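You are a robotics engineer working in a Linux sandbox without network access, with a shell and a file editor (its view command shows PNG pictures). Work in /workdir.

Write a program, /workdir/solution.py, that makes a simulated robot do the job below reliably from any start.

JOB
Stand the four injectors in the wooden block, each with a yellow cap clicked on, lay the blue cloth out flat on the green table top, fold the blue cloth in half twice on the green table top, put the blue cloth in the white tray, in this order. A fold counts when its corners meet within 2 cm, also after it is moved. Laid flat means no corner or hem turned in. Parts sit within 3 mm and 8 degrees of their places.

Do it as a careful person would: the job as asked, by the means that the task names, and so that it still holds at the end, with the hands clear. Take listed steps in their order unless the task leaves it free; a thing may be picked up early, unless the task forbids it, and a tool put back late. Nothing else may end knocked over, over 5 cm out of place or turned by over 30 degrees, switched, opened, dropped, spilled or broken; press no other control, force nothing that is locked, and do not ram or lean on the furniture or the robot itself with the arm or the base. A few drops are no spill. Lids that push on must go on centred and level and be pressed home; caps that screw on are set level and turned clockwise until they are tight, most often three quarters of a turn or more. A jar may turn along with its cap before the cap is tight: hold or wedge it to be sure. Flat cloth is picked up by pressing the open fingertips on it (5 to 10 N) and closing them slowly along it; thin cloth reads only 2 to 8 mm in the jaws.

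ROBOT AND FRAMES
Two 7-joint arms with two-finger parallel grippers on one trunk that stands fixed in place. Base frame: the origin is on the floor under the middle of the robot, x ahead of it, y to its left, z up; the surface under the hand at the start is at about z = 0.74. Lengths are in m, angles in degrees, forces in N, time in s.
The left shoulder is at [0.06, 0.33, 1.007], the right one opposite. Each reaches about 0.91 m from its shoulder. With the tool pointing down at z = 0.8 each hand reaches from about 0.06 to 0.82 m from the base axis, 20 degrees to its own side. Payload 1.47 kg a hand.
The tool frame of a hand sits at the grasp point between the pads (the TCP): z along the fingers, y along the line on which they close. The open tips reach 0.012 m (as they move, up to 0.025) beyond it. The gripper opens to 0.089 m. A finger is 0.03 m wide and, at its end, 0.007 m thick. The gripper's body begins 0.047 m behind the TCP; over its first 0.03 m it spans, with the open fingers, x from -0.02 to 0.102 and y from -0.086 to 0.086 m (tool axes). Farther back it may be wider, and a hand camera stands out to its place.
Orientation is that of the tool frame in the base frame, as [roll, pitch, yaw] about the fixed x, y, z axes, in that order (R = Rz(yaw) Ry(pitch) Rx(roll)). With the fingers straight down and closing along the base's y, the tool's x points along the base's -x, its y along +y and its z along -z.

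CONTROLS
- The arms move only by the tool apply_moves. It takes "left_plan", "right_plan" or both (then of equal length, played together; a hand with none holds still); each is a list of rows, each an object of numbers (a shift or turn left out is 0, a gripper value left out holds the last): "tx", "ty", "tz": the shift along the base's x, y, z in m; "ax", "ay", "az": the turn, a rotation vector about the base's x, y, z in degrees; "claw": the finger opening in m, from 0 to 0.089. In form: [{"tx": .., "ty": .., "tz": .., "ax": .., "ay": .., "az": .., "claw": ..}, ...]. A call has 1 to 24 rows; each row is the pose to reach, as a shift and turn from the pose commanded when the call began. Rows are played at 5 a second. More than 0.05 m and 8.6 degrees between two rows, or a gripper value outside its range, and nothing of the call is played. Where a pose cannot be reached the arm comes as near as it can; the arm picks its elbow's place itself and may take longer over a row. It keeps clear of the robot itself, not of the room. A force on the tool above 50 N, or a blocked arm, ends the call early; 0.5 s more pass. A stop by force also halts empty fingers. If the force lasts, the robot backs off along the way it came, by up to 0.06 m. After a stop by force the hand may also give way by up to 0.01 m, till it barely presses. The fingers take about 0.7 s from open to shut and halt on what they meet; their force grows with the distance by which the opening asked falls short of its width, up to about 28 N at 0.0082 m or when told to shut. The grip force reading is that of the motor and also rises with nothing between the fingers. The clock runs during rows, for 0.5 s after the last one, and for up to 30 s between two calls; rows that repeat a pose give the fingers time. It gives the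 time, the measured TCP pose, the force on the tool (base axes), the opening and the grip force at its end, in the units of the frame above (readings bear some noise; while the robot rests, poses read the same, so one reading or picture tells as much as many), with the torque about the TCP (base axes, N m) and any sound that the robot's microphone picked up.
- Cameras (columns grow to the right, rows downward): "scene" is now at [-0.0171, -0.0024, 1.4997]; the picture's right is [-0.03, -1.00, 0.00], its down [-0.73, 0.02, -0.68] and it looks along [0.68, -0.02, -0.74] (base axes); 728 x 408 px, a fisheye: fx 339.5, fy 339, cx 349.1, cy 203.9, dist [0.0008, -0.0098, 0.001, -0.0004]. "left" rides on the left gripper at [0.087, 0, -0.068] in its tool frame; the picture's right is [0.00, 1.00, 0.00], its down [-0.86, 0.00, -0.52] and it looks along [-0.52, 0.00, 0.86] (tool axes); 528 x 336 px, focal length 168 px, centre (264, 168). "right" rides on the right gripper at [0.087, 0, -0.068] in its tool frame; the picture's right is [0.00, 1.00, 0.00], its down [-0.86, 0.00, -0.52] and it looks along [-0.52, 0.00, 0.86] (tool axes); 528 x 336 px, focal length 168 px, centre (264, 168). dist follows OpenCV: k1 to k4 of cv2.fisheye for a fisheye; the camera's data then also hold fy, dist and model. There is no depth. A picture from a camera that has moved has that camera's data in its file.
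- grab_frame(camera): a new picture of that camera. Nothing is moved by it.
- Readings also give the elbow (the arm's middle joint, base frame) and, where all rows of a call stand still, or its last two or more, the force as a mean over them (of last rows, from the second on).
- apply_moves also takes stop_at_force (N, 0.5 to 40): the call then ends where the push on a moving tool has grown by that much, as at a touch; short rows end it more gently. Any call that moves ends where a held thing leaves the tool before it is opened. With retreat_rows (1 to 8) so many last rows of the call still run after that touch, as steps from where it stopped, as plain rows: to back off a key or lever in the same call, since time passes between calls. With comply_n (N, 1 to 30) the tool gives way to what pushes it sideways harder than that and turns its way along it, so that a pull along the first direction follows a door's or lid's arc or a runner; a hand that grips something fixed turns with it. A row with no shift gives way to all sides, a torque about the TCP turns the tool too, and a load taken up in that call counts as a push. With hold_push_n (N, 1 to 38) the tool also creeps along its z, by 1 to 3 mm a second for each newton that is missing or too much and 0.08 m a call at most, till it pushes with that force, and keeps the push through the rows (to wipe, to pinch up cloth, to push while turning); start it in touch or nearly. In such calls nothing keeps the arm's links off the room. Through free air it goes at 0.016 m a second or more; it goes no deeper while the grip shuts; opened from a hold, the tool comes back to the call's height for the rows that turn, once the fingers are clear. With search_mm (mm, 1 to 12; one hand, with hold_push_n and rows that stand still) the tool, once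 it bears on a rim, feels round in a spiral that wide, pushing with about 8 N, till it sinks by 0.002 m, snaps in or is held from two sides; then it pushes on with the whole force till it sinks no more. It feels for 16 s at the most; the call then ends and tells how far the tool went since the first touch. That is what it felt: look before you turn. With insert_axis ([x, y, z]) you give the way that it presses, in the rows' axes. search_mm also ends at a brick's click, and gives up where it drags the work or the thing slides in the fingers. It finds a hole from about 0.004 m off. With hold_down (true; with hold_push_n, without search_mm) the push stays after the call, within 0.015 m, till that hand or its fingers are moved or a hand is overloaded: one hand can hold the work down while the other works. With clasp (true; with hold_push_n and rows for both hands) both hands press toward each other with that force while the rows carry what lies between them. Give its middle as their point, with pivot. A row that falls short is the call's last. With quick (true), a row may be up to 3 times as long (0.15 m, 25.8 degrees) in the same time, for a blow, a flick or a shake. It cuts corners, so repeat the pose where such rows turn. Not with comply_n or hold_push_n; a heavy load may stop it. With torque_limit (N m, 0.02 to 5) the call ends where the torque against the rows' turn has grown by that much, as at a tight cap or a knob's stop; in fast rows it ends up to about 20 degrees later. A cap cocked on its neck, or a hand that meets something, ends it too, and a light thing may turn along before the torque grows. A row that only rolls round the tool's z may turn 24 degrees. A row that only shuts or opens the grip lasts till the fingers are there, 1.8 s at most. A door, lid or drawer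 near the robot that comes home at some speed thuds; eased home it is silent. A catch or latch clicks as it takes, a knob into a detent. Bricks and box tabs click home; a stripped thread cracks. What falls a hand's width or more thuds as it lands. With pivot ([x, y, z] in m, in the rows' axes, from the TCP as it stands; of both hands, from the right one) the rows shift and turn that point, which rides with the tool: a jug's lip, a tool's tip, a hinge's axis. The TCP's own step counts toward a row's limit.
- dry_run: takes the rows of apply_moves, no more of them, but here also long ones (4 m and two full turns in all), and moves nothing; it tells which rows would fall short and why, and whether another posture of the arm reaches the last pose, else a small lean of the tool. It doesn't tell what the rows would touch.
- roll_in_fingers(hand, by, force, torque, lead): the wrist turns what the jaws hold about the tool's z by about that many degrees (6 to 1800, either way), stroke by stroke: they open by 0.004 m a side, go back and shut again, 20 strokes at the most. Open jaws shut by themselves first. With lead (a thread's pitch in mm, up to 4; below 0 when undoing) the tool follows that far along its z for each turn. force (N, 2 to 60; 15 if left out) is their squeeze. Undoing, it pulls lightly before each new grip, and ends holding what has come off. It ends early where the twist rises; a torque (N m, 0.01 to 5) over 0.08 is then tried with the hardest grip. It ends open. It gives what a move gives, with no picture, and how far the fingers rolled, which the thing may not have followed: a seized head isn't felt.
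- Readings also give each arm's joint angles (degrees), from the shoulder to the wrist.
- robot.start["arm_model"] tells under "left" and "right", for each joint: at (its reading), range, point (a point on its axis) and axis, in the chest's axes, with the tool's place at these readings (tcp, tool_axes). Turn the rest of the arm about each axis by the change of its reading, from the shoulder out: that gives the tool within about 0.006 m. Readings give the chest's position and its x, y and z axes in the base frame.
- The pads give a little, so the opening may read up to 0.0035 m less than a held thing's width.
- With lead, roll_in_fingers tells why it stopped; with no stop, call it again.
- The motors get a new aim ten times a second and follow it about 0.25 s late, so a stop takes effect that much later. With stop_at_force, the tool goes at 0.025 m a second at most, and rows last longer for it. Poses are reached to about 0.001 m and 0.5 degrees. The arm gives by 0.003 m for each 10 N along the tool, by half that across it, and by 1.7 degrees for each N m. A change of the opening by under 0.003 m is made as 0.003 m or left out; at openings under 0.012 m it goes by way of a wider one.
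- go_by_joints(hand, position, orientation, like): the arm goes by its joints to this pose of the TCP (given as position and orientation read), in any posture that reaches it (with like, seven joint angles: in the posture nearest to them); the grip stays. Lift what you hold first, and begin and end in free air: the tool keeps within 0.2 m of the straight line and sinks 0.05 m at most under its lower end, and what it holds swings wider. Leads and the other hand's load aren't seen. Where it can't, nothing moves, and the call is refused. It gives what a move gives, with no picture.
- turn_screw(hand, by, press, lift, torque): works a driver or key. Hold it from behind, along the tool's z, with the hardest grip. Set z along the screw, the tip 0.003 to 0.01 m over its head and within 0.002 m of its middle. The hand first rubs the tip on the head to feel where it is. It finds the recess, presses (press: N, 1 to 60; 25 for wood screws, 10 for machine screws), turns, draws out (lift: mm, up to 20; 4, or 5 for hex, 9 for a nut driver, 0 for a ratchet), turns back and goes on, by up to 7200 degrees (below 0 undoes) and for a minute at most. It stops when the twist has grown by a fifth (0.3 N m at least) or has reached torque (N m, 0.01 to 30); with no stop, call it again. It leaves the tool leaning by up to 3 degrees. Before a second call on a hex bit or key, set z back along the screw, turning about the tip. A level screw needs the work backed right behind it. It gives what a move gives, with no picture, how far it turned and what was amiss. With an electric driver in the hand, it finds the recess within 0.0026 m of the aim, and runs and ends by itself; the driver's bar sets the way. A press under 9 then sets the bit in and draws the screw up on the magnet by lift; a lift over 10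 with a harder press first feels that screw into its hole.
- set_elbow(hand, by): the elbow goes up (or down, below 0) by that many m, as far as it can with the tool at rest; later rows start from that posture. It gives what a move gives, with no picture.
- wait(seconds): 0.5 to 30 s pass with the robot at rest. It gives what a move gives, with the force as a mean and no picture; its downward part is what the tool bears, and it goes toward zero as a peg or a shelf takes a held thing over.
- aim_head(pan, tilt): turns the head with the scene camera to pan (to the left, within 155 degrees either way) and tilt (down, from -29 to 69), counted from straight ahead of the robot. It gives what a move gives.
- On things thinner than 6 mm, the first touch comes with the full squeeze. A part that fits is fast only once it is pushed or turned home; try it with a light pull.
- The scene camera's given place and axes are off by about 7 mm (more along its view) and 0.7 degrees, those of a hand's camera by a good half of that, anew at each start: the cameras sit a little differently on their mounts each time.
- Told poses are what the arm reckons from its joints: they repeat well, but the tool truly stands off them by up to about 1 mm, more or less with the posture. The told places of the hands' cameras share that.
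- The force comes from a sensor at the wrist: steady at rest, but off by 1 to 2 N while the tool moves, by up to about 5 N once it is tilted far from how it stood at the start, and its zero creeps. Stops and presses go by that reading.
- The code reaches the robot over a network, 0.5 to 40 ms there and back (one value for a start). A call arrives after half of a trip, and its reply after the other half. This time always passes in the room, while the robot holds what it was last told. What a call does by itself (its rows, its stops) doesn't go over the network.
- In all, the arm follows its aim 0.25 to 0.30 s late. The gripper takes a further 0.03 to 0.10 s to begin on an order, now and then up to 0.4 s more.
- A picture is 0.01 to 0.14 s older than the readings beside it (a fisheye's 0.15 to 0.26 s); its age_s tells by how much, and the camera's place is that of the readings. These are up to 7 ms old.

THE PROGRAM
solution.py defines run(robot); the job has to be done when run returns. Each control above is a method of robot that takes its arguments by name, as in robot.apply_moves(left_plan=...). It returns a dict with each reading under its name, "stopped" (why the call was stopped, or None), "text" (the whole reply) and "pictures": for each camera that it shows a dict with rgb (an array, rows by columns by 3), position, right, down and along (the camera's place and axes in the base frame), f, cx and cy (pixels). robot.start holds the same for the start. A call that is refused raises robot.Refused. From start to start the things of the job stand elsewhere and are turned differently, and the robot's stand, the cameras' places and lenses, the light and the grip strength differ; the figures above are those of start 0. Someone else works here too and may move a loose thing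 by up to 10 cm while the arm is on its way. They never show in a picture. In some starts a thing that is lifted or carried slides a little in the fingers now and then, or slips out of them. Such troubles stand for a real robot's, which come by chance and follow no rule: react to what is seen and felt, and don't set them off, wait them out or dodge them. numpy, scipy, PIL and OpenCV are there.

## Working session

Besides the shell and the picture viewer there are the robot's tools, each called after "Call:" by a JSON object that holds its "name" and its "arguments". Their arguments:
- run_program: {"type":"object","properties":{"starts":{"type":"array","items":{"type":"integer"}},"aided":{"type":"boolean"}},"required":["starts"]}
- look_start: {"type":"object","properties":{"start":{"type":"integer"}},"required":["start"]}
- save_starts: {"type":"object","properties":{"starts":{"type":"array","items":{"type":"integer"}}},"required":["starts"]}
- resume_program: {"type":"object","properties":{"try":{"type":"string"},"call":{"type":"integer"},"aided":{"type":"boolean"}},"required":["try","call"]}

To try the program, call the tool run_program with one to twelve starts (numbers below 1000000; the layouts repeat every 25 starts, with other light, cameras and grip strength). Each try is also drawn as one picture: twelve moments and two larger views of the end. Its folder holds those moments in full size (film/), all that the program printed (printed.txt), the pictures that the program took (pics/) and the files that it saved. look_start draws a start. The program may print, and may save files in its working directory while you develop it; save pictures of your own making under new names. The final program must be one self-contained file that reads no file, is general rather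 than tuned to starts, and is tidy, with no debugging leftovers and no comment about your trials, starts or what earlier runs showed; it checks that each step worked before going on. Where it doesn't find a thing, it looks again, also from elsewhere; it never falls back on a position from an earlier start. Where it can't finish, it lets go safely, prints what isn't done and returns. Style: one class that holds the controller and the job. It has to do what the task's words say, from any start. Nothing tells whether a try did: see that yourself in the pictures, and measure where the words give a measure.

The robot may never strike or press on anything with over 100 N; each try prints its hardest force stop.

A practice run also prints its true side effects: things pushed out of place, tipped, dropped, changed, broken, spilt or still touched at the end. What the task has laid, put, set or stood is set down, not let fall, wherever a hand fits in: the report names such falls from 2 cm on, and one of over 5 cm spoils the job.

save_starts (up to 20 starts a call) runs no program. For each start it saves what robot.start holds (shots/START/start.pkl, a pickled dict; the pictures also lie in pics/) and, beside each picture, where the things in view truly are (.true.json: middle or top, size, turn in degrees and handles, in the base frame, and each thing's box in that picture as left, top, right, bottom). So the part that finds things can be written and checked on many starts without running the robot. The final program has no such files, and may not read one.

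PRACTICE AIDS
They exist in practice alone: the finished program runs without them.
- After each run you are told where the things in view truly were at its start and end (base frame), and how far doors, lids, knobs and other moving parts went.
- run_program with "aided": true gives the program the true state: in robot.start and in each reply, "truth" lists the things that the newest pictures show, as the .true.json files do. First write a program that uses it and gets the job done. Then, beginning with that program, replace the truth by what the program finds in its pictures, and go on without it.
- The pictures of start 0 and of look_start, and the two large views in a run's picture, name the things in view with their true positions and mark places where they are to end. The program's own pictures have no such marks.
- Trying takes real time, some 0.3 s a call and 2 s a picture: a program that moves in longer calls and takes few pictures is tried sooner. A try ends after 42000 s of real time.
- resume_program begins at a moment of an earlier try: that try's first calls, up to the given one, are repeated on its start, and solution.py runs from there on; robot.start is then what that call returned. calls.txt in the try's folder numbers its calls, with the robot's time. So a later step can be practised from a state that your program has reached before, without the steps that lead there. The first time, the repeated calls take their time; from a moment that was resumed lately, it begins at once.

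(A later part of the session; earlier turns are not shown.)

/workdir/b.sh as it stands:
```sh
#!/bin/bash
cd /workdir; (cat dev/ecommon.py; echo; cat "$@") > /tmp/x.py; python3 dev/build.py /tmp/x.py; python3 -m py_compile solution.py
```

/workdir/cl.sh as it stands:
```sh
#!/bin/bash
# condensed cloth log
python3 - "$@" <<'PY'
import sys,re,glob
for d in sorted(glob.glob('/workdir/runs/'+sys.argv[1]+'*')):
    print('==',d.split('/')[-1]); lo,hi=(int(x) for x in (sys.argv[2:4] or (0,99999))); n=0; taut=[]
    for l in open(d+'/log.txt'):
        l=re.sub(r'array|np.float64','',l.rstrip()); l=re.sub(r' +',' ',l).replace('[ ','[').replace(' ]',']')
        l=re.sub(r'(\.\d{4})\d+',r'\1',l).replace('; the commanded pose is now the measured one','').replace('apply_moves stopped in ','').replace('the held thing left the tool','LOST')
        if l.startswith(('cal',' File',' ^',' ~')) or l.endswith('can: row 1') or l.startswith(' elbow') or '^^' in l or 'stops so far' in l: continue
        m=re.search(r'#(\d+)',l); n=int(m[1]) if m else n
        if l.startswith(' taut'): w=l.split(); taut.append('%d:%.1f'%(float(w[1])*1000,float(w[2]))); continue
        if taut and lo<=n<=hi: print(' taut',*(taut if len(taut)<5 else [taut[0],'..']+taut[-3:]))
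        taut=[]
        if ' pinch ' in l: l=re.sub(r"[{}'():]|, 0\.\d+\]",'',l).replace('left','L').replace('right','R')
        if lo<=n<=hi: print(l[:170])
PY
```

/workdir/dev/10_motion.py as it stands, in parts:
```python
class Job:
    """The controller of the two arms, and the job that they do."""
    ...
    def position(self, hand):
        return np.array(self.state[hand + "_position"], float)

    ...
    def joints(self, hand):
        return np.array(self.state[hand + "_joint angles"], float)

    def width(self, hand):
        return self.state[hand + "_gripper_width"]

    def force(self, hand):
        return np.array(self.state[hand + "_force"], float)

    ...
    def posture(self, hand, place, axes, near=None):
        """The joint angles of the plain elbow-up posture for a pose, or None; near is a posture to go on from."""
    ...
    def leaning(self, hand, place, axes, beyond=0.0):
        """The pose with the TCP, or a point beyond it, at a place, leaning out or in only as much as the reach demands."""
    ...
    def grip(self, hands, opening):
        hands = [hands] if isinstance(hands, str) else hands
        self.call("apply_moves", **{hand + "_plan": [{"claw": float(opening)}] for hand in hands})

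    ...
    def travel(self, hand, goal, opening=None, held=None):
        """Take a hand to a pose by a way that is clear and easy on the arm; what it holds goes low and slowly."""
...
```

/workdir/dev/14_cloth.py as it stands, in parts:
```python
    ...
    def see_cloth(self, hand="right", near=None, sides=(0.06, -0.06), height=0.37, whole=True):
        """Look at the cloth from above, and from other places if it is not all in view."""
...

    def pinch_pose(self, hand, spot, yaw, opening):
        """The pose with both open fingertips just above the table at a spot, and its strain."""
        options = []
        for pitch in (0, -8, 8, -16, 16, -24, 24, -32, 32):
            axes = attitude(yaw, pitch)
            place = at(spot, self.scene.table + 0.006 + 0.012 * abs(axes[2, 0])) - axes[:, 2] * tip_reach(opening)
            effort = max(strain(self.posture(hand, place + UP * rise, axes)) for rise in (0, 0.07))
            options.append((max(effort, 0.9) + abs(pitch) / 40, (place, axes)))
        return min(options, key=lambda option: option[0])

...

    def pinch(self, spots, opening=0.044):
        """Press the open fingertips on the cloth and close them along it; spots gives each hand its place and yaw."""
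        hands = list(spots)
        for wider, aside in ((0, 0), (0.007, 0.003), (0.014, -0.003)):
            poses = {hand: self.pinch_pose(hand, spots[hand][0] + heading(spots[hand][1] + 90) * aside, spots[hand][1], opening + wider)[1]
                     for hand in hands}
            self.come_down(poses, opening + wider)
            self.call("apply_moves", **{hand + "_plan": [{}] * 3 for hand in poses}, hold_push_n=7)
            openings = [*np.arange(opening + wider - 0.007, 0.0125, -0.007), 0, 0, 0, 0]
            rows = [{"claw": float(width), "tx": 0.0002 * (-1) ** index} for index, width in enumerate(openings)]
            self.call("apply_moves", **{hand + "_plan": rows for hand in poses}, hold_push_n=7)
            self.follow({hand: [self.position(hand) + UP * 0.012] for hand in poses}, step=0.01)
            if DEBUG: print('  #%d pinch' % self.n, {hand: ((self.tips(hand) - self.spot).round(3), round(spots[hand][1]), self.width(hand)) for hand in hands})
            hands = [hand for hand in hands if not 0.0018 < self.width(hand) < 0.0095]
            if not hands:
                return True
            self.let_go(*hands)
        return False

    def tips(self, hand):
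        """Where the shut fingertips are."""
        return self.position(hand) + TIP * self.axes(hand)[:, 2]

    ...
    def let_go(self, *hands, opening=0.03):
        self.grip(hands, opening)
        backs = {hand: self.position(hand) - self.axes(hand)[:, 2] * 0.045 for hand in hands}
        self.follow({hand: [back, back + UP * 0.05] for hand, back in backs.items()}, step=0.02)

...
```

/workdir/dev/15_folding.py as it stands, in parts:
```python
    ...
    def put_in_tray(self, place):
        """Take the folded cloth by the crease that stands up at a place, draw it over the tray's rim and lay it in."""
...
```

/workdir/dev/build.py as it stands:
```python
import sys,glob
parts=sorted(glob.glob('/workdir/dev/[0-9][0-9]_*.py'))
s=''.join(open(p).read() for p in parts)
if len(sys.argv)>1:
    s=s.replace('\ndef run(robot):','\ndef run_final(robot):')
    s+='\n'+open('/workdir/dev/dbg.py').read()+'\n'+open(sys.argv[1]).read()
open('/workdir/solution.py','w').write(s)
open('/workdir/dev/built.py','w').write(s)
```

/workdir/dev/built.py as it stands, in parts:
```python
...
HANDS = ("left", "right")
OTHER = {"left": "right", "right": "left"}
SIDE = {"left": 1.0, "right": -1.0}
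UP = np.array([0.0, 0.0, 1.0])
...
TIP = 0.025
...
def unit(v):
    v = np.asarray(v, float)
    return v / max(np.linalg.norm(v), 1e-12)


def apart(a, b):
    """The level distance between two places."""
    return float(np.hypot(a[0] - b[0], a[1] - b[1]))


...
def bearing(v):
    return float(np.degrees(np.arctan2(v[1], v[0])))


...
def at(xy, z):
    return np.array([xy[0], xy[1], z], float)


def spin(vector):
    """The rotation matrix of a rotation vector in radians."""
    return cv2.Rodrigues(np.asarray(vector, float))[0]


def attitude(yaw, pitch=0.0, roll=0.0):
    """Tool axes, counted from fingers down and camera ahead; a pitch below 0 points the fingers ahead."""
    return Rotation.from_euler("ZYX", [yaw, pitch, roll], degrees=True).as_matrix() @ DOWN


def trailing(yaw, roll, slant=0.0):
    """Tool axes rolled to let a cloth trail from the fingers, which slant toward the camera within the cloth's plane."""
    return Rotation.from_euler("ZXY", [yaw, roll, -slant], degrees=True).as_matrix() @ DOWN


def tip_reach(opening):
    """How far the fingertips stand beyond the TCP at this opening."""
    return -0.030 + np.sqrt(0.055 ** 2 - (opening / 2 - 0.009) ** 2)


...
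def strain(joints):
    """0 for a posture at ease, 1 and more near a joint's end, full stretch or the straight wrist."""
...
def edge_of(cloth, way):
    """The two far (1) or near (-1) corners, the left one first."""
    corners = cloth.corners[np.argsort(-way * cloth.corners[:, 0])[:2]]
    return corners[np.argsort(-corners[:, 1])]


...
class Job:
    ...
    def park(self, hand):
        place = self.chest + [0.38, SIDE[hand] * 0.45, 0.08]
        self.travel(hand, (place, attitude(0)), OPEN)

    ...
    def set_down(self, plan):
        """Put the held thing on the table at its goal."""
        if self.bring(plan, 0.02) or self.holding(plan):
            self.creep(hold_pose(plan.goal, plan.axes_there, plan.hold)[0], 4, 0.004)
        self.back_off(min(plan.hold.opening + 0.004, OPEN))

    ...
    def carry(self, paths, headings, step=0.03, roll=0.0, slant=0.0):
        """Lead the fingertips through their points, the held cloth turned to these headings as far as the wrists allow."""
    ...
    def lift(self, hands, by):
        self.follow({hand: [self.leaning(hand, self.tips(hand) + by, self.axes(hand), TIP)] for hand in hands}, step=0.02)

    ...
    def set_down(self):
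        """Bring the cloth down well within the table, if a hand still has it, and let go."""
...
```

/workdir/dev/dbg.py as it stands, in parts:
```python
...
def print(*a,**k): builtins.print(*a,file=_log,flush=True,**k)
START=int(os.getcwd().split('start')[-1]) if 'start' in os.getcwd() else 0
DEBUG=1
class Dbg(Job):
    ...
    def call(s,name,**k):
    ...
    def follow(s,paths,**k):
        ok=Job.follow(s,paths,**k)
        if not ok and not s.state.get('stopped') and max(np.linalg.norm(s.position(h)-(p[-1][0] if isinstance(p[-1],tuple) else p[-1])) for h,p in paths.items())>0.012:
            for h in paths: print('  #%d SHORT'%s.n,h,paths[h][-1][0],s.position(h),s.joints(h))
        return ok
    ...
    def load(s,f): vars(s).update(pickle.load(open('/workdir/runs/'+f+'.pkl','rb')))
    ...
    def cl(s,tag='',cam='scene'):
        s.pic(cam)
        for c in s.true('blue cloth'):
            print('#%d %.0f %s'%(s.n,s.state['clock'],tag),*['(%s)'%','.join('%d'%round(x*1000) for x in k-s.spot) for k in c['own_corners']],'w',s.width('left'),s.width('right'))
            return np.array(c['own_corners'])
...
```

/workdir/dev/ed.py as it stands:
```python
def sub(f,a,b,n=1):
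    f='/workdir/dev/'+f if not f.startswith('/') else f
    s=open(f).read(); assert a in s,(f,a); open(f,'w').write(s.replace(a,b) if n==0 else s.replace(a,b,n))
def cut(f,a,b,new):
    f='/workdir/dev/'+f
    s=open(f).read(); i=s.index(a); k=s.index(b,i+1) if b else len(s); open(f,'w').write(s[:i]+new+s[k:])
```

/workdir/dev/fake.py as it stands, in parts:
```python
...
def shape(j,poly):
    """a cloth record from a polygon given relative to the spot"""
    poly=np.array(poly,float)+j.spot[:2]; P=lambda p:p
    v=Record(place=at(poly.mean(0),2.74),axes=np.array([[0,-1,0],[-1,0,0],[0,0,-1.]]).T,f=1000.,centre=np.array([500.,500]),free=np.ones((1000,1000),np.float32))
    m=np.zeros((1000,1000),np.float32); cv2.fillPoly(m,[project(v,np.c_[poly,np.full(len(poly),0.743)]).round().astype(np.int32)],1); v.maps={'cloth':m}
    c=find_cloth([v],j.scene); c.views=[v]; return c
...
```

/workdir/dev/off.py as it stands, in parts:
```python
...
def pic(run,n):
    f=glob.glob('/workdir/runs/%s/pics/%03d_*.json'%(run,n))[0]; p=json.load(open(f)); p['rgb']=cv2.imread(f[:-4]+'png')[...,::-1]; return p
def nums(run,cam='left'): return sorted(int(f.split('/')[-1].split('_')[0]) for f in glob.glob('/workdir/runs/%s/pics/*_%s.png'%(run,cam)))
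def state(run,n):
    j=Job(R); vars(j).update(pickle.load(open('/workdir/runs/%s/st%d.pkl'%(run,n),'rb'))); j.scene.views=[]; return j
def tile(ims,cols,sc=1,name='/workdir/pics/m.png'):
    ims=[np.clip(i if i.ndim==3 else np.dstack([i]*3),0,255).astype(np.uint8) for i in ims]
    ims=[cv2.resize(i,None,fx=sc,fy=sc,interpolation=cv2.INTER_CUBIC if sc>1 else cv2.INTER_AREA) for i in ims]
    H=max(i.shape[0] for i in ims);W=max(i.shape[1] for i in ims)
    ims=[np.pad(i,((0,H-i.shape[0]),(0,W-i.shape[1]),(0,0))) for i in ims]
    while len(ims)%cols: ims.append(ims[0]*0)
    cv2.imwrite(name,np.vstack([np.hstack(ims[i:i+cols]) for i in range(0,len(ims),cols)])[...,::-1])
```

View /workdir/pics/m.png

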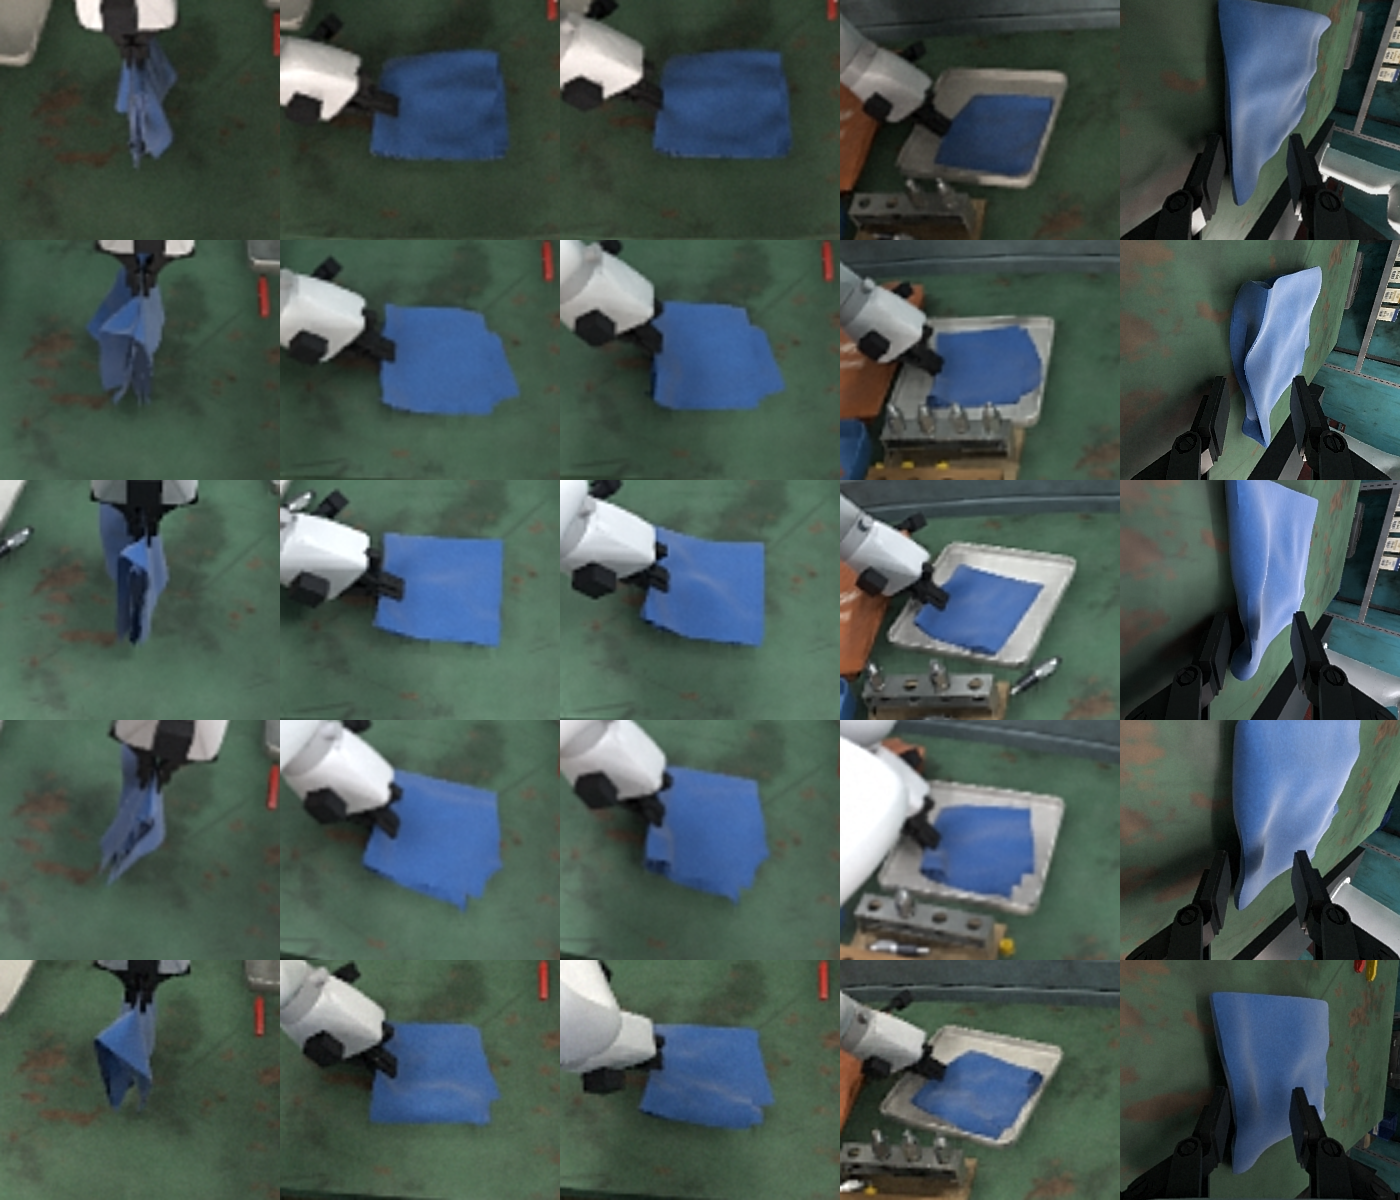

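```bash
cd /workdir && cp dev/15_folding.py dev/old15.txt && python3 - <<'E'
exec(open('dev/ed.py').read())
sub('14_cloth.py','''    def pinch_pose(self, hand, spot, yaw, opening):
        """The pose with both open fingertips just above the table at a spot, and its strain."""
        options = []
        for pitch in (0, -8, 8, -16, 16, -24, 24, -32, 32):''','''    def pinch_pose(self, hand, spot, yaw, opening, pitches=range(-32, 33, 8)):
        """The pose with both open fingertips just above the table at a spot, and its strain."""
        options = []
        for pitch in pitches:''')
sub('14_cloth.py','''spots[hand][1], opening + wider)[1]''','''spots[hand][1], opening + wider, *spots[hand][2:])[1]''')
sub('14_cloth.py','def pinch(self, spots, opening=0.044):','def pinch(self, spots, opening=0.044, least=0.0018):')
sub('14_cloth.py','if not 0.0018 < self.width(hand) < 0.0095]','if not least < self.width(hand) < 0.0095]')
E
cat > dev/e18.py <<'E'
def fold2(j,c,op=0.056,leans=(14,14),inset=0.022,roll=(35,35),zend=0.011):
    closed, loose = edge_of(c, 1).mean(axis=0), edge_of(c, -1).mean(axis=0)
    along=unit(closed-loose); yaw=bearing(along)
    S={'left':(closed-along*inset,yaw,[leans[0]]),'right':(loose+along*inset,yaw+180,[leans[1]])}
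    poses={h:j.pinch_pose(h,S[h][0],S[h][1],op,S[h][2]) for h in HANDS}; print('strain',[p[0] for p in poses.values()]); poses={h:p[1] for h,p in poses.items()}
    for h in ('right','left'):
        j.travel(h,j.leaning(h,poses[h][0]+UP*0.06-along*0.03*(h=='right'),poses[h][1]),op)
    print('down',j.follow({h:[p] for h,p in poses.items()},step=0.02),j.joints('left'),j.joints('right')); j.cl('down')
    j.call("apply_moves", **{hand + "_plan": [{}] * 3 for hand in poses}, hold_push_n=7)
    rows = [{"claw": float(width), "tx": 0.0002 * (-1) ** index} for index, width in enumerate([*np.arange(op - 0.007, 0.0125, -0.007), 0, 0, 0, 0])]
    j.call("apply_moves", **{hand + "_plan": rows for hand in poses}, hold_push_n=7)
    j.cl('pinched')
    half=apart(*map(j.tips,HANDS))/2; print('half',half,[j.tips(h)-j.spot for h in HANDS])
    x=(j.tips('left')+j.tips('right'))[0]/2-j.spot[0]
    j.follow({h:[j.position(h)+UP*0.1] for h in HANDS},step=0.02); j.cl('up')
    def go(path):
        P={}
        for h,l,r in zip(HANDS,leans,roll):
            P[h]=[]
            for y,z,f in path:
                a=spin([-np.radians(r*f),0,0])@attitude(0 if h=='left' else 180,l)
                P[h].append((j.spot+[x+SIDE[h]*half,y,z]-TIP*a[:,2],a))
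        return j.follow(P,step=0.025)
    print(go([(-0.16,0.19,.7),(-0.16,0.16,.7)])); j.cl('hang')
    print(go([(-0.13,0.11,1),(-0.07,0.065,1),(-0.01,0.028,1),(0.03,zend,1)]),j.joints('left'),j.joints('right')); j.cl('laid')
    place=(j.tips('left')+j.tips('right'))/2
    j.let_go(*HANDS,opening=0.022); j.cl('free')
    return place
def run(robot):
    j=Dbg(robot); t0=time.time(); j.load(FROM[START]); j.scene.views=[]
    try:
        c=j.see_cloth()
        place=fold2(j,c)
        j.park('right'); j.v=dict(roll2=-55,depth2=0.075)
        j.put_in_tray(place); j.cl('end')
        print('DONE',j.n,j.state['clock'],time.time()-t0)
    except Exception:
        import traceback; print(traceback.format_exc())
FROM={1:'033_start1/st209',2:'033_start2/st201',4:'033_start4/st208',6:'033_start6/st228',7:'033_start7/st211',0:'033_start0/st248'}
E
./b.sh dev/e18.py; sed -n 205,213p runs/033_start7/calls.txt | cut -c1-120
```

```text
205 407.7 s apply_moves
206 412.1 s apply_moves
207 413.2 s wait
208 413.2 s grab_frame
209 415.8 s apply_moves
210 416.9 s wait
211 416.9 s grab_frame
212 420.7 s apply_moves
213 425.7 s apply_moves
```

Call:
{"name": "resume_program", "arguments": {"try": "033_start7", "call": 211, "aided": true}}

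```text
start 7: the program ran to its end; ended at 488 s after 39 calls; force stops 1, the hardest at 50 N; side effects: none; picture: runs/034_start7/film.png
truly, at the start (base frame, m): tested injector middle [0.526, 0.408, 0.764], turned 25.0 degrees; tested injector middle [0.57, 0.348, 0.802], turned -90.0 degrees; tested injector middle [0.57, 0.302, 0.802], turned -90.0 degrees; tested injector middle [0.57, 0.256, 0.802], turned -90.0 degrees; yellow dust cap middle [0.361, 0.404, 0.759], turned 56.0 degrees; yellow dust cap middle [0.417, 0.417, 0.759], turned -14.0 degrees; yellow dust cap middle [0.423, 0.34, 0.759], turned 6.0 degrees; yellow dust cap middle [0.529, 0.365, 0.759], turned -113.0 degrees; blue cloth middle [0.448, -0.348, 0.76], its own corners [[0.546, -0.312, 0.741], [0.493, -0.415, 0.741], [0.369, -0.354, 0.741], [0.491, -0.298, 0.786]], 24% lying open; green table top top [0.67, 0.14, 0.74], turned -90.0 degrees; cloth tray top [0.778, 0.266, 0.744], turned -104.0 degrees; carrying block middle [0.472, 0.325, 0.777], turned -90.0 degrees; injector board middle [0.48, 0.325, 0.77], turned -90.0 degrees; orange t-shirt middle [0.463, 0.606, 0.783], its own corners (two of the hem, then the upper outer ends) [[0.344, 0.606, 0.749], [0.502, 0.622, 0.745], [0.364, 0.49, 0.756], [0.385, 0.687, 0.749]], the middle of its top edge [0.591, 0.534, 0.746], 14% lying open; laundry tray middle [0.47, 0.598, 0.762], turned -90.0 degrees
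truly, at the end (base frame, m): tested injector middle [0.526, 0.408, 0.764], turned 25.0 degrees; tested injector middle [0.57, 0.348, 0.802], turned -90.0 degrees; tested injector middle [0.57, 0.302, 0.802], turned -90.0 degrees; tested injector middle [0.57, 0.256, 0.802], turned -90.0 degrees; blue cloth middle [0.762, 0.252, 0.748], its own corners [[0.664, 0.198, 0.745], [0.669, 0.202, 0.747], [0.663, 0.213, 0.748], [0.67, 0.219, 0.745]], 27% lying open; green table top top [0.67, 0.14, 0.74], turned -90.0 degrees; cloth tray top [0.778, 0.266, 0.744], turned -104.0 degrees; white tray middle [0.778, 0.266, 0.751], turned -104.0 degrees; folded orange t-shirt middle [0.794, 0.591, 0.769], turned -89.0 degrees; folded orange t-shirt middle [0.811, 0.596, 0.749], turned -91.0 degrees; injector board middle [0.48, 0.325, 0.77], turned -90.0 degrees; carrying block middle [0.472, 0.325, 0.777], turned -90.0 degrees; laundry tray middle [0.47, 0.598, 0.762], turned -90.0 degrees; orange t-shirt middle [0.463, 0.606, 0.783], its own corners (two of the hem, then the upper outer ends) [[0.344, 0.606, 0.749], [0.502, 0.622, 0.745], [0.364, 0.49, 0.756], [0.385, 0.687, 0.749]], the middle of its top edge [0.591, 0.534, 0.746], 14% lying open
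```

```bash
cd /workdir; ./cl.sh 034; cat > sm.sh <<'E'
#!/bin/bash
# scene crops: sm.sh RUN [half] [scale]
python3 - "$@" <<'PY'
exec(open('/workdir/dev/off.py').read())
import os
ims=[]; H=int(sys.argv[2]) if len(sys.argv)>2 else 70; sc=float(sys.argv[3]) if len(sys.argv)>3 else 1.7
for d in sorted(glob.glob('/workdir/runs/'+sys.argv[1]+'*')):
    run=os.path.basename(d); spot=pickle.load(open(sorted(glob.glob(d+'/st*.pkl'))[0],'rb'))['spot']
    for k in nums(run,'scene'):
        p=pic(run,k); v=spot+[0.04,0,0.04]-np.array(p['position']); x,y,z=v@p['right'],v@p['down'],v@p['along']; r=np.hypot(x,y); th=np.arctan2(r,z); u,w=int(p['cx']+p['f']*th*x/r),int(p['cy']+p['f']*th*y/r)
        i=cv2.resize(p['rgb'][w-H:w+H,u-int(H*1.2):u+int(H*1.2)],None,fx=sc,fy=sc,interpolation=cv2.INTER_CUBIC).copy(); cv2.putText(i,str(k),(2,10),0,0.35,(255,255,0),1); ims.append(i)
tile(ims,min(len(ims),1450//ims[0].shape[1]))
PY
E
chmod +x sm.sh; ./sm.sh 034 100 1.2
```

```text
== 034_start7
#6 424s CLOTH 0.537 0.53 0.752 (-40,158,1) (-39,-156,1) (-42,-157,2) (-42,157,2)
strain [1.25, 1.3068]
down True [24.5 57.2 10.4 62.5 -1.7 72.7 31.4] [38.2 23.1 0. 126.5 -24.3 21.1 -119.4]
#11 438 down (-40,158,1) (-39,-156,1) (-42,-157,2) (-42,157,2) w 0.0561 0.0561
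#14 448 pinched (-37,131,1) (-39,-130,1) (-44,-126,1) (-36,130,3) w 0.0037 0.0043
half 0.0520 [([0.0908, -0.0017, 0.0052]), ([-0.0133, 0.0019, 0.0057])]
#16 450 up (-28,86,1) (-51,-64,1) (-56,-61,1) (-28,84,3) w 0.0037 0.004
 #17 TEXT left hand out of reach, approached as far as the arm can: row 7 (row 7: the arm is stretched; short by 0.026 m and 4.0 degrees)
 #17 SHORT left [0.5925 -0.1654 0.9221] [0.5918 -0.1424 0.939] [29.9 68. 18.6 20.1 7.6 91.8 34.7]
 #17 SHORT right [0.4762 -0.1654 0.9221] [0.4757 -0.1653 0.9523] [32. -2.4 2.3 125.2 -31.9 62.9 -132.8]
False
#18 452 hang (-55,-142,47) (-42,-175,48) (-53,-176,62) (-35,-139,55) w 0.0037 0.004
True [-1.5 48.8 25.6 89.7 23.7 51.7 -3.8] [46.4 44.7 8.8 88.8 -40. 73.4 -109.6]
#20 456 laid (-41,-81,1) (-39,-103,1) (-50,-100,1) (-35,-68,1) w 0.0037 0.0043
#23 459 free (-41,-82,1) (-39,-105,1) (-50,-102,1) (-35,-68,1) w 0.0217 0.0217
#29 475 retake (-41,-82,1) (-39,-105,1) (-50,-102,1) (-35,-68,1) w 0.045 0.0887
 #31 STOP row 2 (left hand): the force on the tool passed its limit at 50 N (the readings are from after the stop)
 retake 24 0.0025
#34 480 lift (-41,-64,1) (-39,-88,1) (-50,-82,1) (-38,-55,1) w 0.0025 0.0887
#36 485 intray (168,213,5) (174,217,7) (167,228,8) (174,234,5) w 0.0025 0.0887
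#39 488 end (168,213,5) (173,217,7) (167,228,8) (174,234,5) w 0.0217 0.0887
DONE 39 488.2 176.4755
```

View /workdir/pics/m.png

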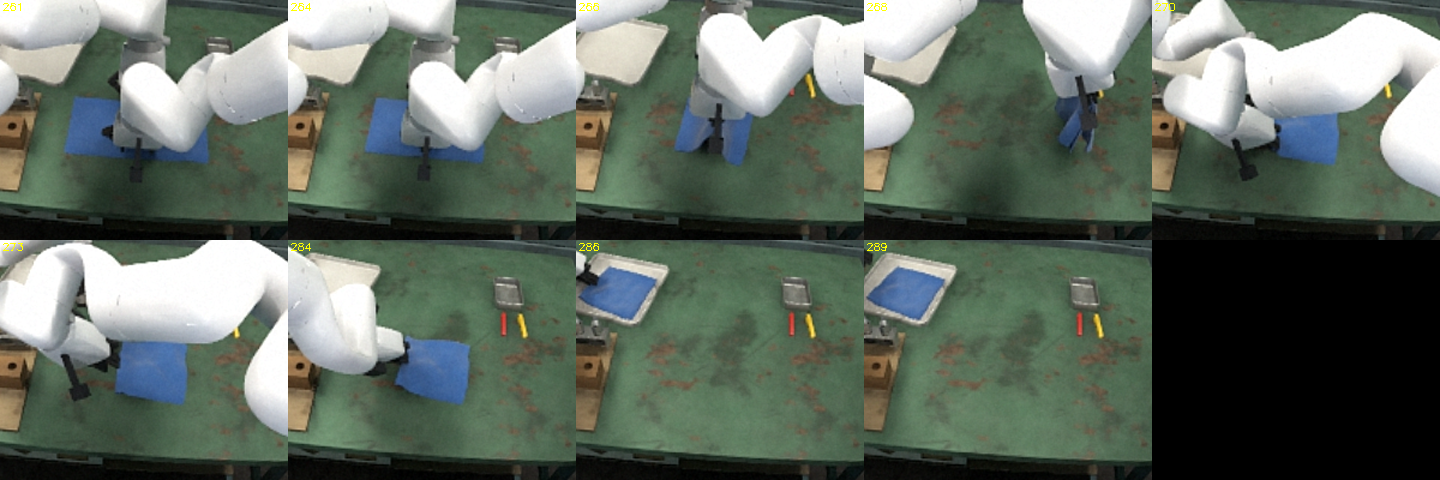

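```bash
cd /workdir && cat > /tmp/a.py <<'E'
exec(open('dev/off.py').read())
j=Job(R)
def st(h,p,yaw,l,rolls):
    o=[]
    for r in rolls:
        a=spin([-np.radians(r),0,0])@attitude(yaw,l); o.append((strain(j.posture(h,p-TIP*a[:,2],a)),r))
    return min(o)
for bx in (.38,.48,.58):
  for by in (.225,.325,.425):
    spot=np.array([bx+.015,by-.335,.74]); res=[]
    for far in HANDS:
      best=[]
      for xc in (-0.06,-0.02,0.02,0.06,0.1):
        for a in (-6,2,10,18,26):
            w=[]
            for y,z,rolls in ((0,0.005,(0,)),(-0.19,0.15,(-15,0,15)),(0.03,0.011,(15,25))):
                w.append(st(far,spot+[xc+.058,y,z],0,a,rolls)[0]); w.append(st(OTHER[far],spot+[xc-.058,y,z],180,20-a,rolls)[0])
            best.append((round(max(w),2),xc,a,np.round(w,1).tolist()))
      res.append((far[0],)+min(best))
    print(bx,by,*res)
E
python3 /tmp/a.py
```

```text
0.38 0.225 ('l', np.float64(1.16), -0.06, 18, [0.0, 1.1, 0.9, 1.2, 0.1, 0.3]) ('r', np.float64(0.82), 0.02, 26, [0.0, 0.2, 0.0, 0.1, 0.0, 0.8])
0.38 0.325 ('l', np.float64(0.55), -0.02, 26, [0.0, 0.5, 0.5, 0.5, 0.0, 0.0]) ('r', np.float64(0.95), -0.06, 26, [0.0, 0.6, 0.0, 0.0, 0.0, 1.0])
0.38 0.425 ('l', np.float64(0.27), 0.02, 26, [0.0, 0.3, 0.1, 0.2, 0.0, 0.0]) ('r', np.float64(1.08), -0.02, 18, [0.0, 0.9, 0.0, 0.0, 0.5, 1.1])
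0.48 0.225 ('l', np.float64(1.38), -0.06, -6, [0.3, 1.2, 0.7, 1.4, 0.9, 0.3]) ('r', np.float64(0.84), -0.06, 26, [0.0, 0.2, 0.0, 0.2, 0.0, 0.8])
0.48 0.325 ('l', np.float64(0.76), -0.06, 18, [0.0, 0.7, 0.8, 0.4, 0.0, 0.0]) ('r', np.float64(0.99), -0.02, 18, [0.0, 0.6, 0.0, 0.0, 0.6, 1.0])
0.48 0.425 ('l', np.float64(0.29), -0.06, 26, [0.0, 0.2, 0.3, 0.3, 0.0, 0.0]) ('r', np.float64(1.2), -0.06, 10, [0.0, 1.1, 0.0, 0.0, 0.8, 1.2])
0.58 0.225 ('l', inf, -0.06, -6, [0.1, 1.3, inf, 0.8, 0.6, 0.2]) ('r', np.float64(0.79), -0.06, 18, [0.0, 0.2, 0.0, 0.7, 0.6, 0.8])
0.58 0.325 ('l', np.float64(1.08), -0.06, -6, [0.3, 1.1, 0.5, 0.5, 0.7, 0.0]) ('r', np.float64(1.21), -0.06, 10, [0.0, 0.8, 0.0, 0.1, 1.1, 1.2])
0.58 0.425 ('l', np.float64(0.58), -0.06, 10, [0.0, 0.6, 0.6, 0.2, 0.0, 0.0]) ('r', np.float64(1.34), -0.06, -6, [0.0, 1.3, 0.0, 0.0, 1.3, 1.3])
```

```bash
cd /workdir && cat > dev/15_folding.py <<'E'

    # ------------------------------------------------------------------ folding the cloth

    def first_fold(self, cloth):
        """Lift the cloth by the middles of two sides and draw it down doubled, with the crease ahead."""
        end = self.spot + [0.04, 0, 0]
        left, right = (edge_of(cloth, 1) + edge_of(cloth, -1)) / 2
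        along = unit(right - left)
        self.facing, headings = dict.fromkeys(HANDS, 0), dict.fromkeys(HANDS, -90)
        if not self.pinch({"left": (left + along * 0.018, bearing(along)), "right": (right - along * 0.018, bearing(along))}):
            return False
        half = apart(*map(self.tips, HANDS)) / 2
        self.lift(HANDS, UP * 0.08)
        path = [(-0.2, 0.19), (-0.2, 0.16), (-0.15, 0.115), (-0.09, 0.07), (-0.04, 0.025), (0, 0.011)]
        if not self.carry({hand: [end + [x, SIDE[hand] * half, z] for x, z in path] for hand in HANDS}, headings, 0.025, -22):
            return False
        self.let_go(*HANDS, opening=0.022)
        return True

    def crease_poses(self, far, lean, middle, half, roll):
        """The poses of two hands that hold a crease back to back, one of them farther away, leaning apart."""
        poses = {}
        for hand, sign, pitch in ((far, 1, lean), (OTHER[far], -1, 22 - lean)):
            axes = spin([-np.radians(roll), 0, 0]) @ attitude(90 - 90 * sign, pitch)
            poses[hand] = (middle + [sign * half, 0, 0] - TIP * axes[:, 2], axes)
        return poses

    def second_fold(self, cloth):
        """Lift the doubled cloth by the middles of its long sides and draw it down doubled again, with the crease to the left."""
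        closed, loose = edge_of(cloth, 1).mean(axis=0), edge_of(cloth, -1).mean(axis=0)
        along, here = unit(closed - loose), (closed + loose) / 2
        path = self.v["path2"]

        def effort(choice):
            far, lean, x = choice
            stops = [(here, 0)] + [(self.spot + [x, y, z], roll) for y, z, roll in (path[1], path[-1])]
            return sum(strain(self.posture(hand, *pose)) ** 4 for middle, roll in stops
                       for hand, pose in self.crease_poses(far, lean, middle, 0.056, roll).items()) + abs(lean - 11) / 80 - 2 * x

        far, lean, x = min(product(HANDS, (-3, 4, 11, 18), (-0.07, -0.03, 0.01, 0.05)), key=effort)
        if DEBUG: print('  fold2', far, lean, x, effort((far, lean, x)))
        if not self.pinch({far: (closed - along * 0.02, bearing(along), [lean]),
                           OTHER[far]: (loose + along * 0.02, bearing(-along), [22 - lean])}, self.v["op2"]):
            return None
        half = apart(*map(self.tips, HANDS)) / 2
        self.follow({hand: [self.position(hand) + UP * 0.12] for hand in HANDS}, step=0.02)
        self.cl("up2")
        poses = [self.crease_poses(far, lean, self.spot + [x, y, z], half, roll) for y, z, roll in path]
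        self.follow({hand: [pose[hand] for pose in poses[:2]] for hand in HANDS}, step=0.025)
        self.cl("hang2")
        self.follow({hand: [pose[hand] for pose in poses[2:]] for hand in HANDS}, step=0.025)
        self.cl("laid2")
        place = (self.tips("left") + self.tips("right")) / 2
        self.let_go(*HANDS, opening=0.022)
        return place

    def skimming(self, spot, axes, opening):
        """The pose with the tip of the lower finger just above the table at a spot."""
        tip = axes @ [0, np.sign(-axes[2, 1]) * (opening / 2 + 0.007), tip_reach(opening)]
        return at(spot, self.scene.table + 0.002 + 0.012 * abs(axes[2, 0])) - tip, axes

    def put_in_tray(self, cloth):
        """Take the folded cloth by its crease, draw it over the tray's rim and lay it in."""
        tray = self.scene.boxes["tray"]
        middle = at(tray.top, self.scene.table)
        path = [middle + tray.turn[:, 1] * y + UP * z for y, z in ((-0.17, 0.055), (-0.07, 0.06), (0.03, 0.045), (0.075, 0.03), (0.065, 0.016))]
        for slant in range(0, 44, 4):
            axes = trailing(tray.yaw, -35, slant)
            postures = [self.posture("left", point - TIP * axes[:, 2], axes) for point in path]
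            if all(joints is not None and joints[3] > 60 for joints in postures):
                break
        central = cloth.outline[np.abs(cloth.outline[:, 0] - cloth.middle[0]) < 0.02]
        here, axes = at((cloth.middle[0], central[:, 1].max()), self.scene.table), trailing(0, self.v["roll3"], slant)
        place = self.skimming(here + [0, 0.025, 0], axes, 0.036)[0]
        self.travel("left", (place + UP * 0.06, axes), 0.036)
        self.follow({"left": [place, place - [0, 0.025 + self.v["under"], 0]]}, step=0.012)
        self.cl("retake", "left")
        self.grip("left", 0)
        if DEBUG: print('  retake', slant, self.width("left"), self.force("left"))
        self.carry({"left": [here + [0, 0.01, 0.035]]}, {"left": 0}, 0.02, -35, slant)
        self.carry({"left": [here + [max(middle[0] - here[0] - 0.07, 0), 0.05, 0.045]]}, {"left": tray.yaw}, 0.025, -35, slant)
        self.cl("moved")
        held = self.carry({"left": path}, {"left": tray.yaw}, 0.025, -35, slant)
        self.let_go("left", opening=0.022)
        self.cl("intray")
        return held
E
cat > dev/e18.py <<'E'
V=dict(op2=0.056,roll3=-50,under=0.004,path2=[(-0.19,0.17,0),(-0.19,0.145,0),(-0.10,0.112,6),(-0.055,0.08,12),(-0.01,0.03,20),(0.025,0.012,20),(0.03,0.007,20)])
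def run(robot):
    j=Dbg(robot); t0=time.time(); j.load(FROM[START]); j.scene.views=[]; j.v=V
    try:
        j.second_fold(j.see_cloth()); j.set_down(); c=j.see_cloth(); j.park('right')
        j.put_in_tray(c)
        print('DONE',j.n,j.state['clock'],time.time()-t0)
    except Exception:
        import traceback; print(traceback.format_exc())
FROM={1:'033_start1/st209',2:'033_start2/st201',4:'033_start4/st208',6:'033_start6/st228',7:'033_start7/st211',0:'033_start0/st248'}
E
./b.sh dev/e18.py; cat dev/03_shapes.py
```

```text
# ---------------------------------------------------------------------- shapes

# Round things as stacked cylinders (from, to, radius) along an axis that points up when they stand.
PROFILES = {"injector": np.array([(-45, -30, 3.5), (-30, -1.5, 9.5), (-1.5, 29, 12), (29, 35, 8), (35, 45, 6)]) / 1000,
            "cap": np.array([(-7, 7, 8.5)]) / 1000}
SIZES = {"block": (0.054, 0.184, 0.050), "rack": (0.0365, 0.182, 0.048), "board": (0.270, 0.200, 0.012),
         "tray": (0.235, 0.235, 0.022), "basket": (0.264, 0.290, 0.045)}
RACK_ON_BOARD = 0.090
HOLES = np.array([0.069, 0.023, -0.023, -0.069])
HOLE_RADIUS = 0.010


def make_box(top, yaw, size):
    """An upright box, given by the middle of its top."""
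    half = np.asarray(size, float) / 2
    return Record(top=np.asarray(top, float), yaw=yaw, half=half, place=top - half * UP, turn=spin(UP * np.radians(yaw)))


def make_thing(kind, place, axis, seat=("loose", 0)):
    return Record(kind=kind, place=np.asarray(place, float), axis=unit(axis), seat=seat,
                  misfit=9.0, seen=False, sound=False, sure=0.0, cost=0.0, examined=False)


def holes_of(box):
    return box.top + np.outer(HOLES, box.turn[:, 1])


def rack_parts(rack):
    """The two plates of the rack as one slab, and its two end walls."""
    depth, length, height = 2 * rack.half
    return [make_box(rack.top, rack.yaw, (depth, length, 0.024))] + [
        make_box(rack.top + rack.turn[:, 1] * side * (length / 2 - 0.002), rack.yaw, (depth, 0.004, height)) for side in (1, -1)]


def box_distance(box, points):
    x, y, z = np.moveaxis(np.abs((points - box.place) @ box.turn) - box.half, -1, 0)
    return np.sqrt(x.clip(0) ** 2 + y.clip(0) ** 2 + z.clip(0) ** 2) + np.minimum(np.maximum(np.maximum(x, y), z), 0)


def thing_distance(thing, points):
    offset = points - thing.place
    along = offset @ thing.axis
    across = np.sqrt(np.maximum(offset ** 2 @ np.ones(3) - along ** 2, 0))
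    nearest = np.inf
    for low, high, radius in PROFILES[thing.kind]:
        ends, side = np.maximum(low - along, along - high), across - radius
        nearest = np.minimum(nearest, np.sqrt(ends.clip(0) ** 2 + side.clip(0) ** 2) + np.minimum(np.maximum(ends, side), 0))
    return nearest


def depth_below(kind, rise):
    """How far a thing reaches below its middle when its axis has this upward part."""
    low, high, radius = PROFILES[kind].T
    rise = np.asarray(rise, float)[..., None]
    return (np.maximum(-low * rise, -high * rise) + radius * np.sqrt(np.maximum(1 - rise ** 2, 0))).max(axis=-1)


def frame_of(axis):
    """Axes whose third is the given one and whose first is level."""
    level = unit(np.cross(UP, axis)) if abs(axis[2]) < 0.999 else unit(np.cross([0.0, 1.0, 0.0], axis))
    return np.column_stack([level, np.cross(axis, level), axis])


def skin_of(thing):
    """Points on the surface of a thing."""
    ring = np.array([heading(angle) for angle in range(0, 360, 45)])
    local = [ring * radius + UP * along for low, high, radius in PROFILES[thing.kind] for along in np.linspace(low, high, 3)]
    return thing.place + np.vstack(local) @ frame_of(thing.axis).T


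def entry_depth(box, origin, directions):
    """How far rays run before they enter a box; infinite for those that miss it."""
    start, slope = (origin - box.place) @ box.turn, directions @ box.turn + 1e-9
    one, two = (-box.half - start) / slope, (box.half - start) / slope
    enter, leave = np.minimum(one, two).max(axis=-1), np.maximum(one, two).min(axis=-1)
    return np.where((enter < leave) & (enter > 0), enter, np.inf)


def outline_distance(thing, origin, directions):
    """How far rays of unit length pass outside a thing (below 0: through it)."""
    offset = thing.place - origin
    miss = directions * (directions @ offset)[:, None] - offset
    facing = directions @ thing.axis
    sine = np.sqrt(np.maximum(1 - facing ** 2, 1e-6))
    along = miss @ thing.axis / sine
    across = np.sqrt(np.maximum((miss ** 2).sum(axis=1) - along ** 2, 0))
    angles = np.radians([0, 12, 28, 48, 69, 90])[:, None]
    girth = np.sqrt((np.cos(angles) * facing) ** 2 + np.sin(angles) ** 2)
    nearest = np.inf
    for low, high, radius in PROFILES[thing.kind]:
        past = np.maximum(low * sine - along, along - high * sine)
        nearest = np.minimum(nearest, (past * np.cos(angles) + across * np.sin(angles) - radius * girth).max(axis=0))
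    return nearest
```

Call:
{"name": "resume_program", "arguments": {"try": "033_start7", "call": 211, "aided": true}}

```text
start 7: the program ran to its end; ended at 517 s after 46 calls; force stops 0; side effects: none; picture: runs/035_start7/film.png
truly, at the start (base frame, m): tested injector middle [0.526, 0.408, 0.764], turned 25.0 degrees; tested injector middle [0.57, 0.348, 0.802], turned -90.0 degrees; tested injector middle [0.57, 0.302, 0.802], turned -90.0 degrees; tested injector middle [0.57, 0.256, 0.802], turned -90.0 degrees; yellow dust cap middle [0.361, 0.404, 0.759], turned 56.0 degrees; yellow dust cap middle [0.417, 0.417, 0.759], turned -14.0 degrees; yellow dust cap middle [0.423, 0.34, 0.759], turned 6.0 degrees; yellow dust cap middle [0.529, 0.365, 0.759], turned -113.0 degrees; blue cloth middle [0.448, -0.348, 0.76], its own corners [[0.546, -0.312, 0.741], [0.493, -0.415, 0.741], [0.369, -0.354, 0.741], [0.491, -0.298, 0.786]], 24% lying open; green table top top [0.67, 0.14, 0.74], turned -90.0 degrees; cloth tray top [0.778, 0.266, 0.744], turned -104.0 degrees; carrying block middle [0.472, 0.325, 0.777], turned -90.0 degrees; injector board middle [0.48, 0.325, 0.77], turned -90.0 degrees; orange t-shirt middle [0.463, 0.606, 0.783], its own corners (two of the hem, then the upper outer ends) [[0.344, 0.606, 0.749], [0.502, 0.622, 0.745], [0.364, 0.49, 0.756], [0.385, 0.687, 0.749]], the middle of its top edge [0.591, 0.534, 0.746], 14% lying open; laundry tray middle [0.47, 0.598, 0.762], turned -90.0 degrees
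truly, at the end (base frame, m): tested injector middle [0.526, 0.408, 0.764], turned 25.0 degrees; tested injector middle [0.57, 0.348, 0.802], turned -90.0 degrees; tested injector middle [0.57, 0.302, 0.802], turned -90.0 degrees; tested injector middle [0.57, 0.256, 0.802], turned -90.0 degrees; blue cloth middle [0.766, 0.26, 0.749], its own corners [[0.669, 0.207, 0.749], [0.683, 0.202, 0.746], [0.674, 0.211, 0.75], [0.669, 0.224, 0.745]], 27% lying open; green table top top [0.67, 0.14, 0.74], turned -90.0 degrees; cloth tray top [0.778, 0.266, 0.744], turned -104.0 degrees; white tray middle [0.778, 0.266, 0.751], turned -104.0 degrees; folded orange t-shirt middle [0.794, 0.591, 0.769], turned -89.0 degrees; folded orange t-shirt middle [0.811, 0.596, 0.749], turned -91.0 degrees; injector board middle [0.48, 0.325, 0.77], turned -90.0 degrees; carrying block middle [0.472, 0.325, 0.777], turned -90.0 degrees; laundry tray middle [0.47, 0.598, 0.762], turned -90.0 degrees; orange t-shirt middle [0.463, 0.606, 0.783], its own corners (two of the hem, then the upper outer ends) [[0.344, 0.606, 0.749], [0.502, 0.622, 0.745], [0.364, 0.49, 0.756], [0.385, 0.687, 0.749]], the middle of its top edge [0.591, 0.534, 0.746], 14% lying open
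```

```bash
cd /workdir; ./cl.sh 035
```

```text
== 035_start7
#6 424s CLOTH 0.537 0.53 0.752 (-40,158,1) (-39,-156,1) (-42,-157,2) (-42,157,2)
 fold2 right 18 -0.03 2.4324
 #13 pinch R [0.091, 0. , 0, 0.0043, L [-0.019, 0.001, 180, 0.0025
#15 452 up2 (-37,58,1) (-26,-56,1) (-31,-55,2) (-37,52,4) w 0.0025 0.0043
#17 455 hang2 (-106,-195,1) (-83,-226,1) (-92,-219,7) (-95,-170,6) w 0.0025 0.0043
#19 459 laid2 (-102,-121,4) (-87,-122,2) (-100,-108,4) (-110,-100,1) w 0.0028 0.0043
 #21 TEXT right hand out of reach, approached as far as the arm can: row 5 (row 5: the arm is stretched; short by 0.009 m and 0.0 degrees)
 #21 SHORT left 0.4064 [0.4059 0.0375 0.8459] [-18.9 1.7 56.8 143.1 30.4 23.4 -168.3]
 #21 SHORT right 0.5428 [0.5398 0.0359 0.8341] [30.4 76.8 52.2 21.8 -50.3 115.7 50.6]
#33 490s CLOTH 0.281 0.28 0.763 (-98,-122,5) (-83,-122,2) (-98,-109,4) (-106,-101,1)
#38 503 retake (-98,-122,5) (-83,-122,2) (-98,-109,4) (-106,-101,1) w 0.0357 0.0883
 retake 24 0.0019 [0.4 0.5 1.8]
#42 509 moved (47,57,3) (56,45,2) (55,63,4) (58,75,1) w 0.0015 0.0883
#46 516 intray (173,222,9) (187,217,6) (178,226,10) (173,239,5) w 0.022 0.0883
DONE 46 516.5 254.4455
```

```bash
cd /workdir && ./sm.sh 035 100 1.2 && python3 - <<'E'
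exec(open('dev/off.py').read())
m=cv2.imread('pics/m.png')[...,::-1]; r='035_start7'
a=np.hstack([pic(r,nums(r,'left')[-1])['rgb'],pic(r,nums(r,'right')[-1])['rgb']])
tile([m,a],1)
E
```

```text
(no output)
```

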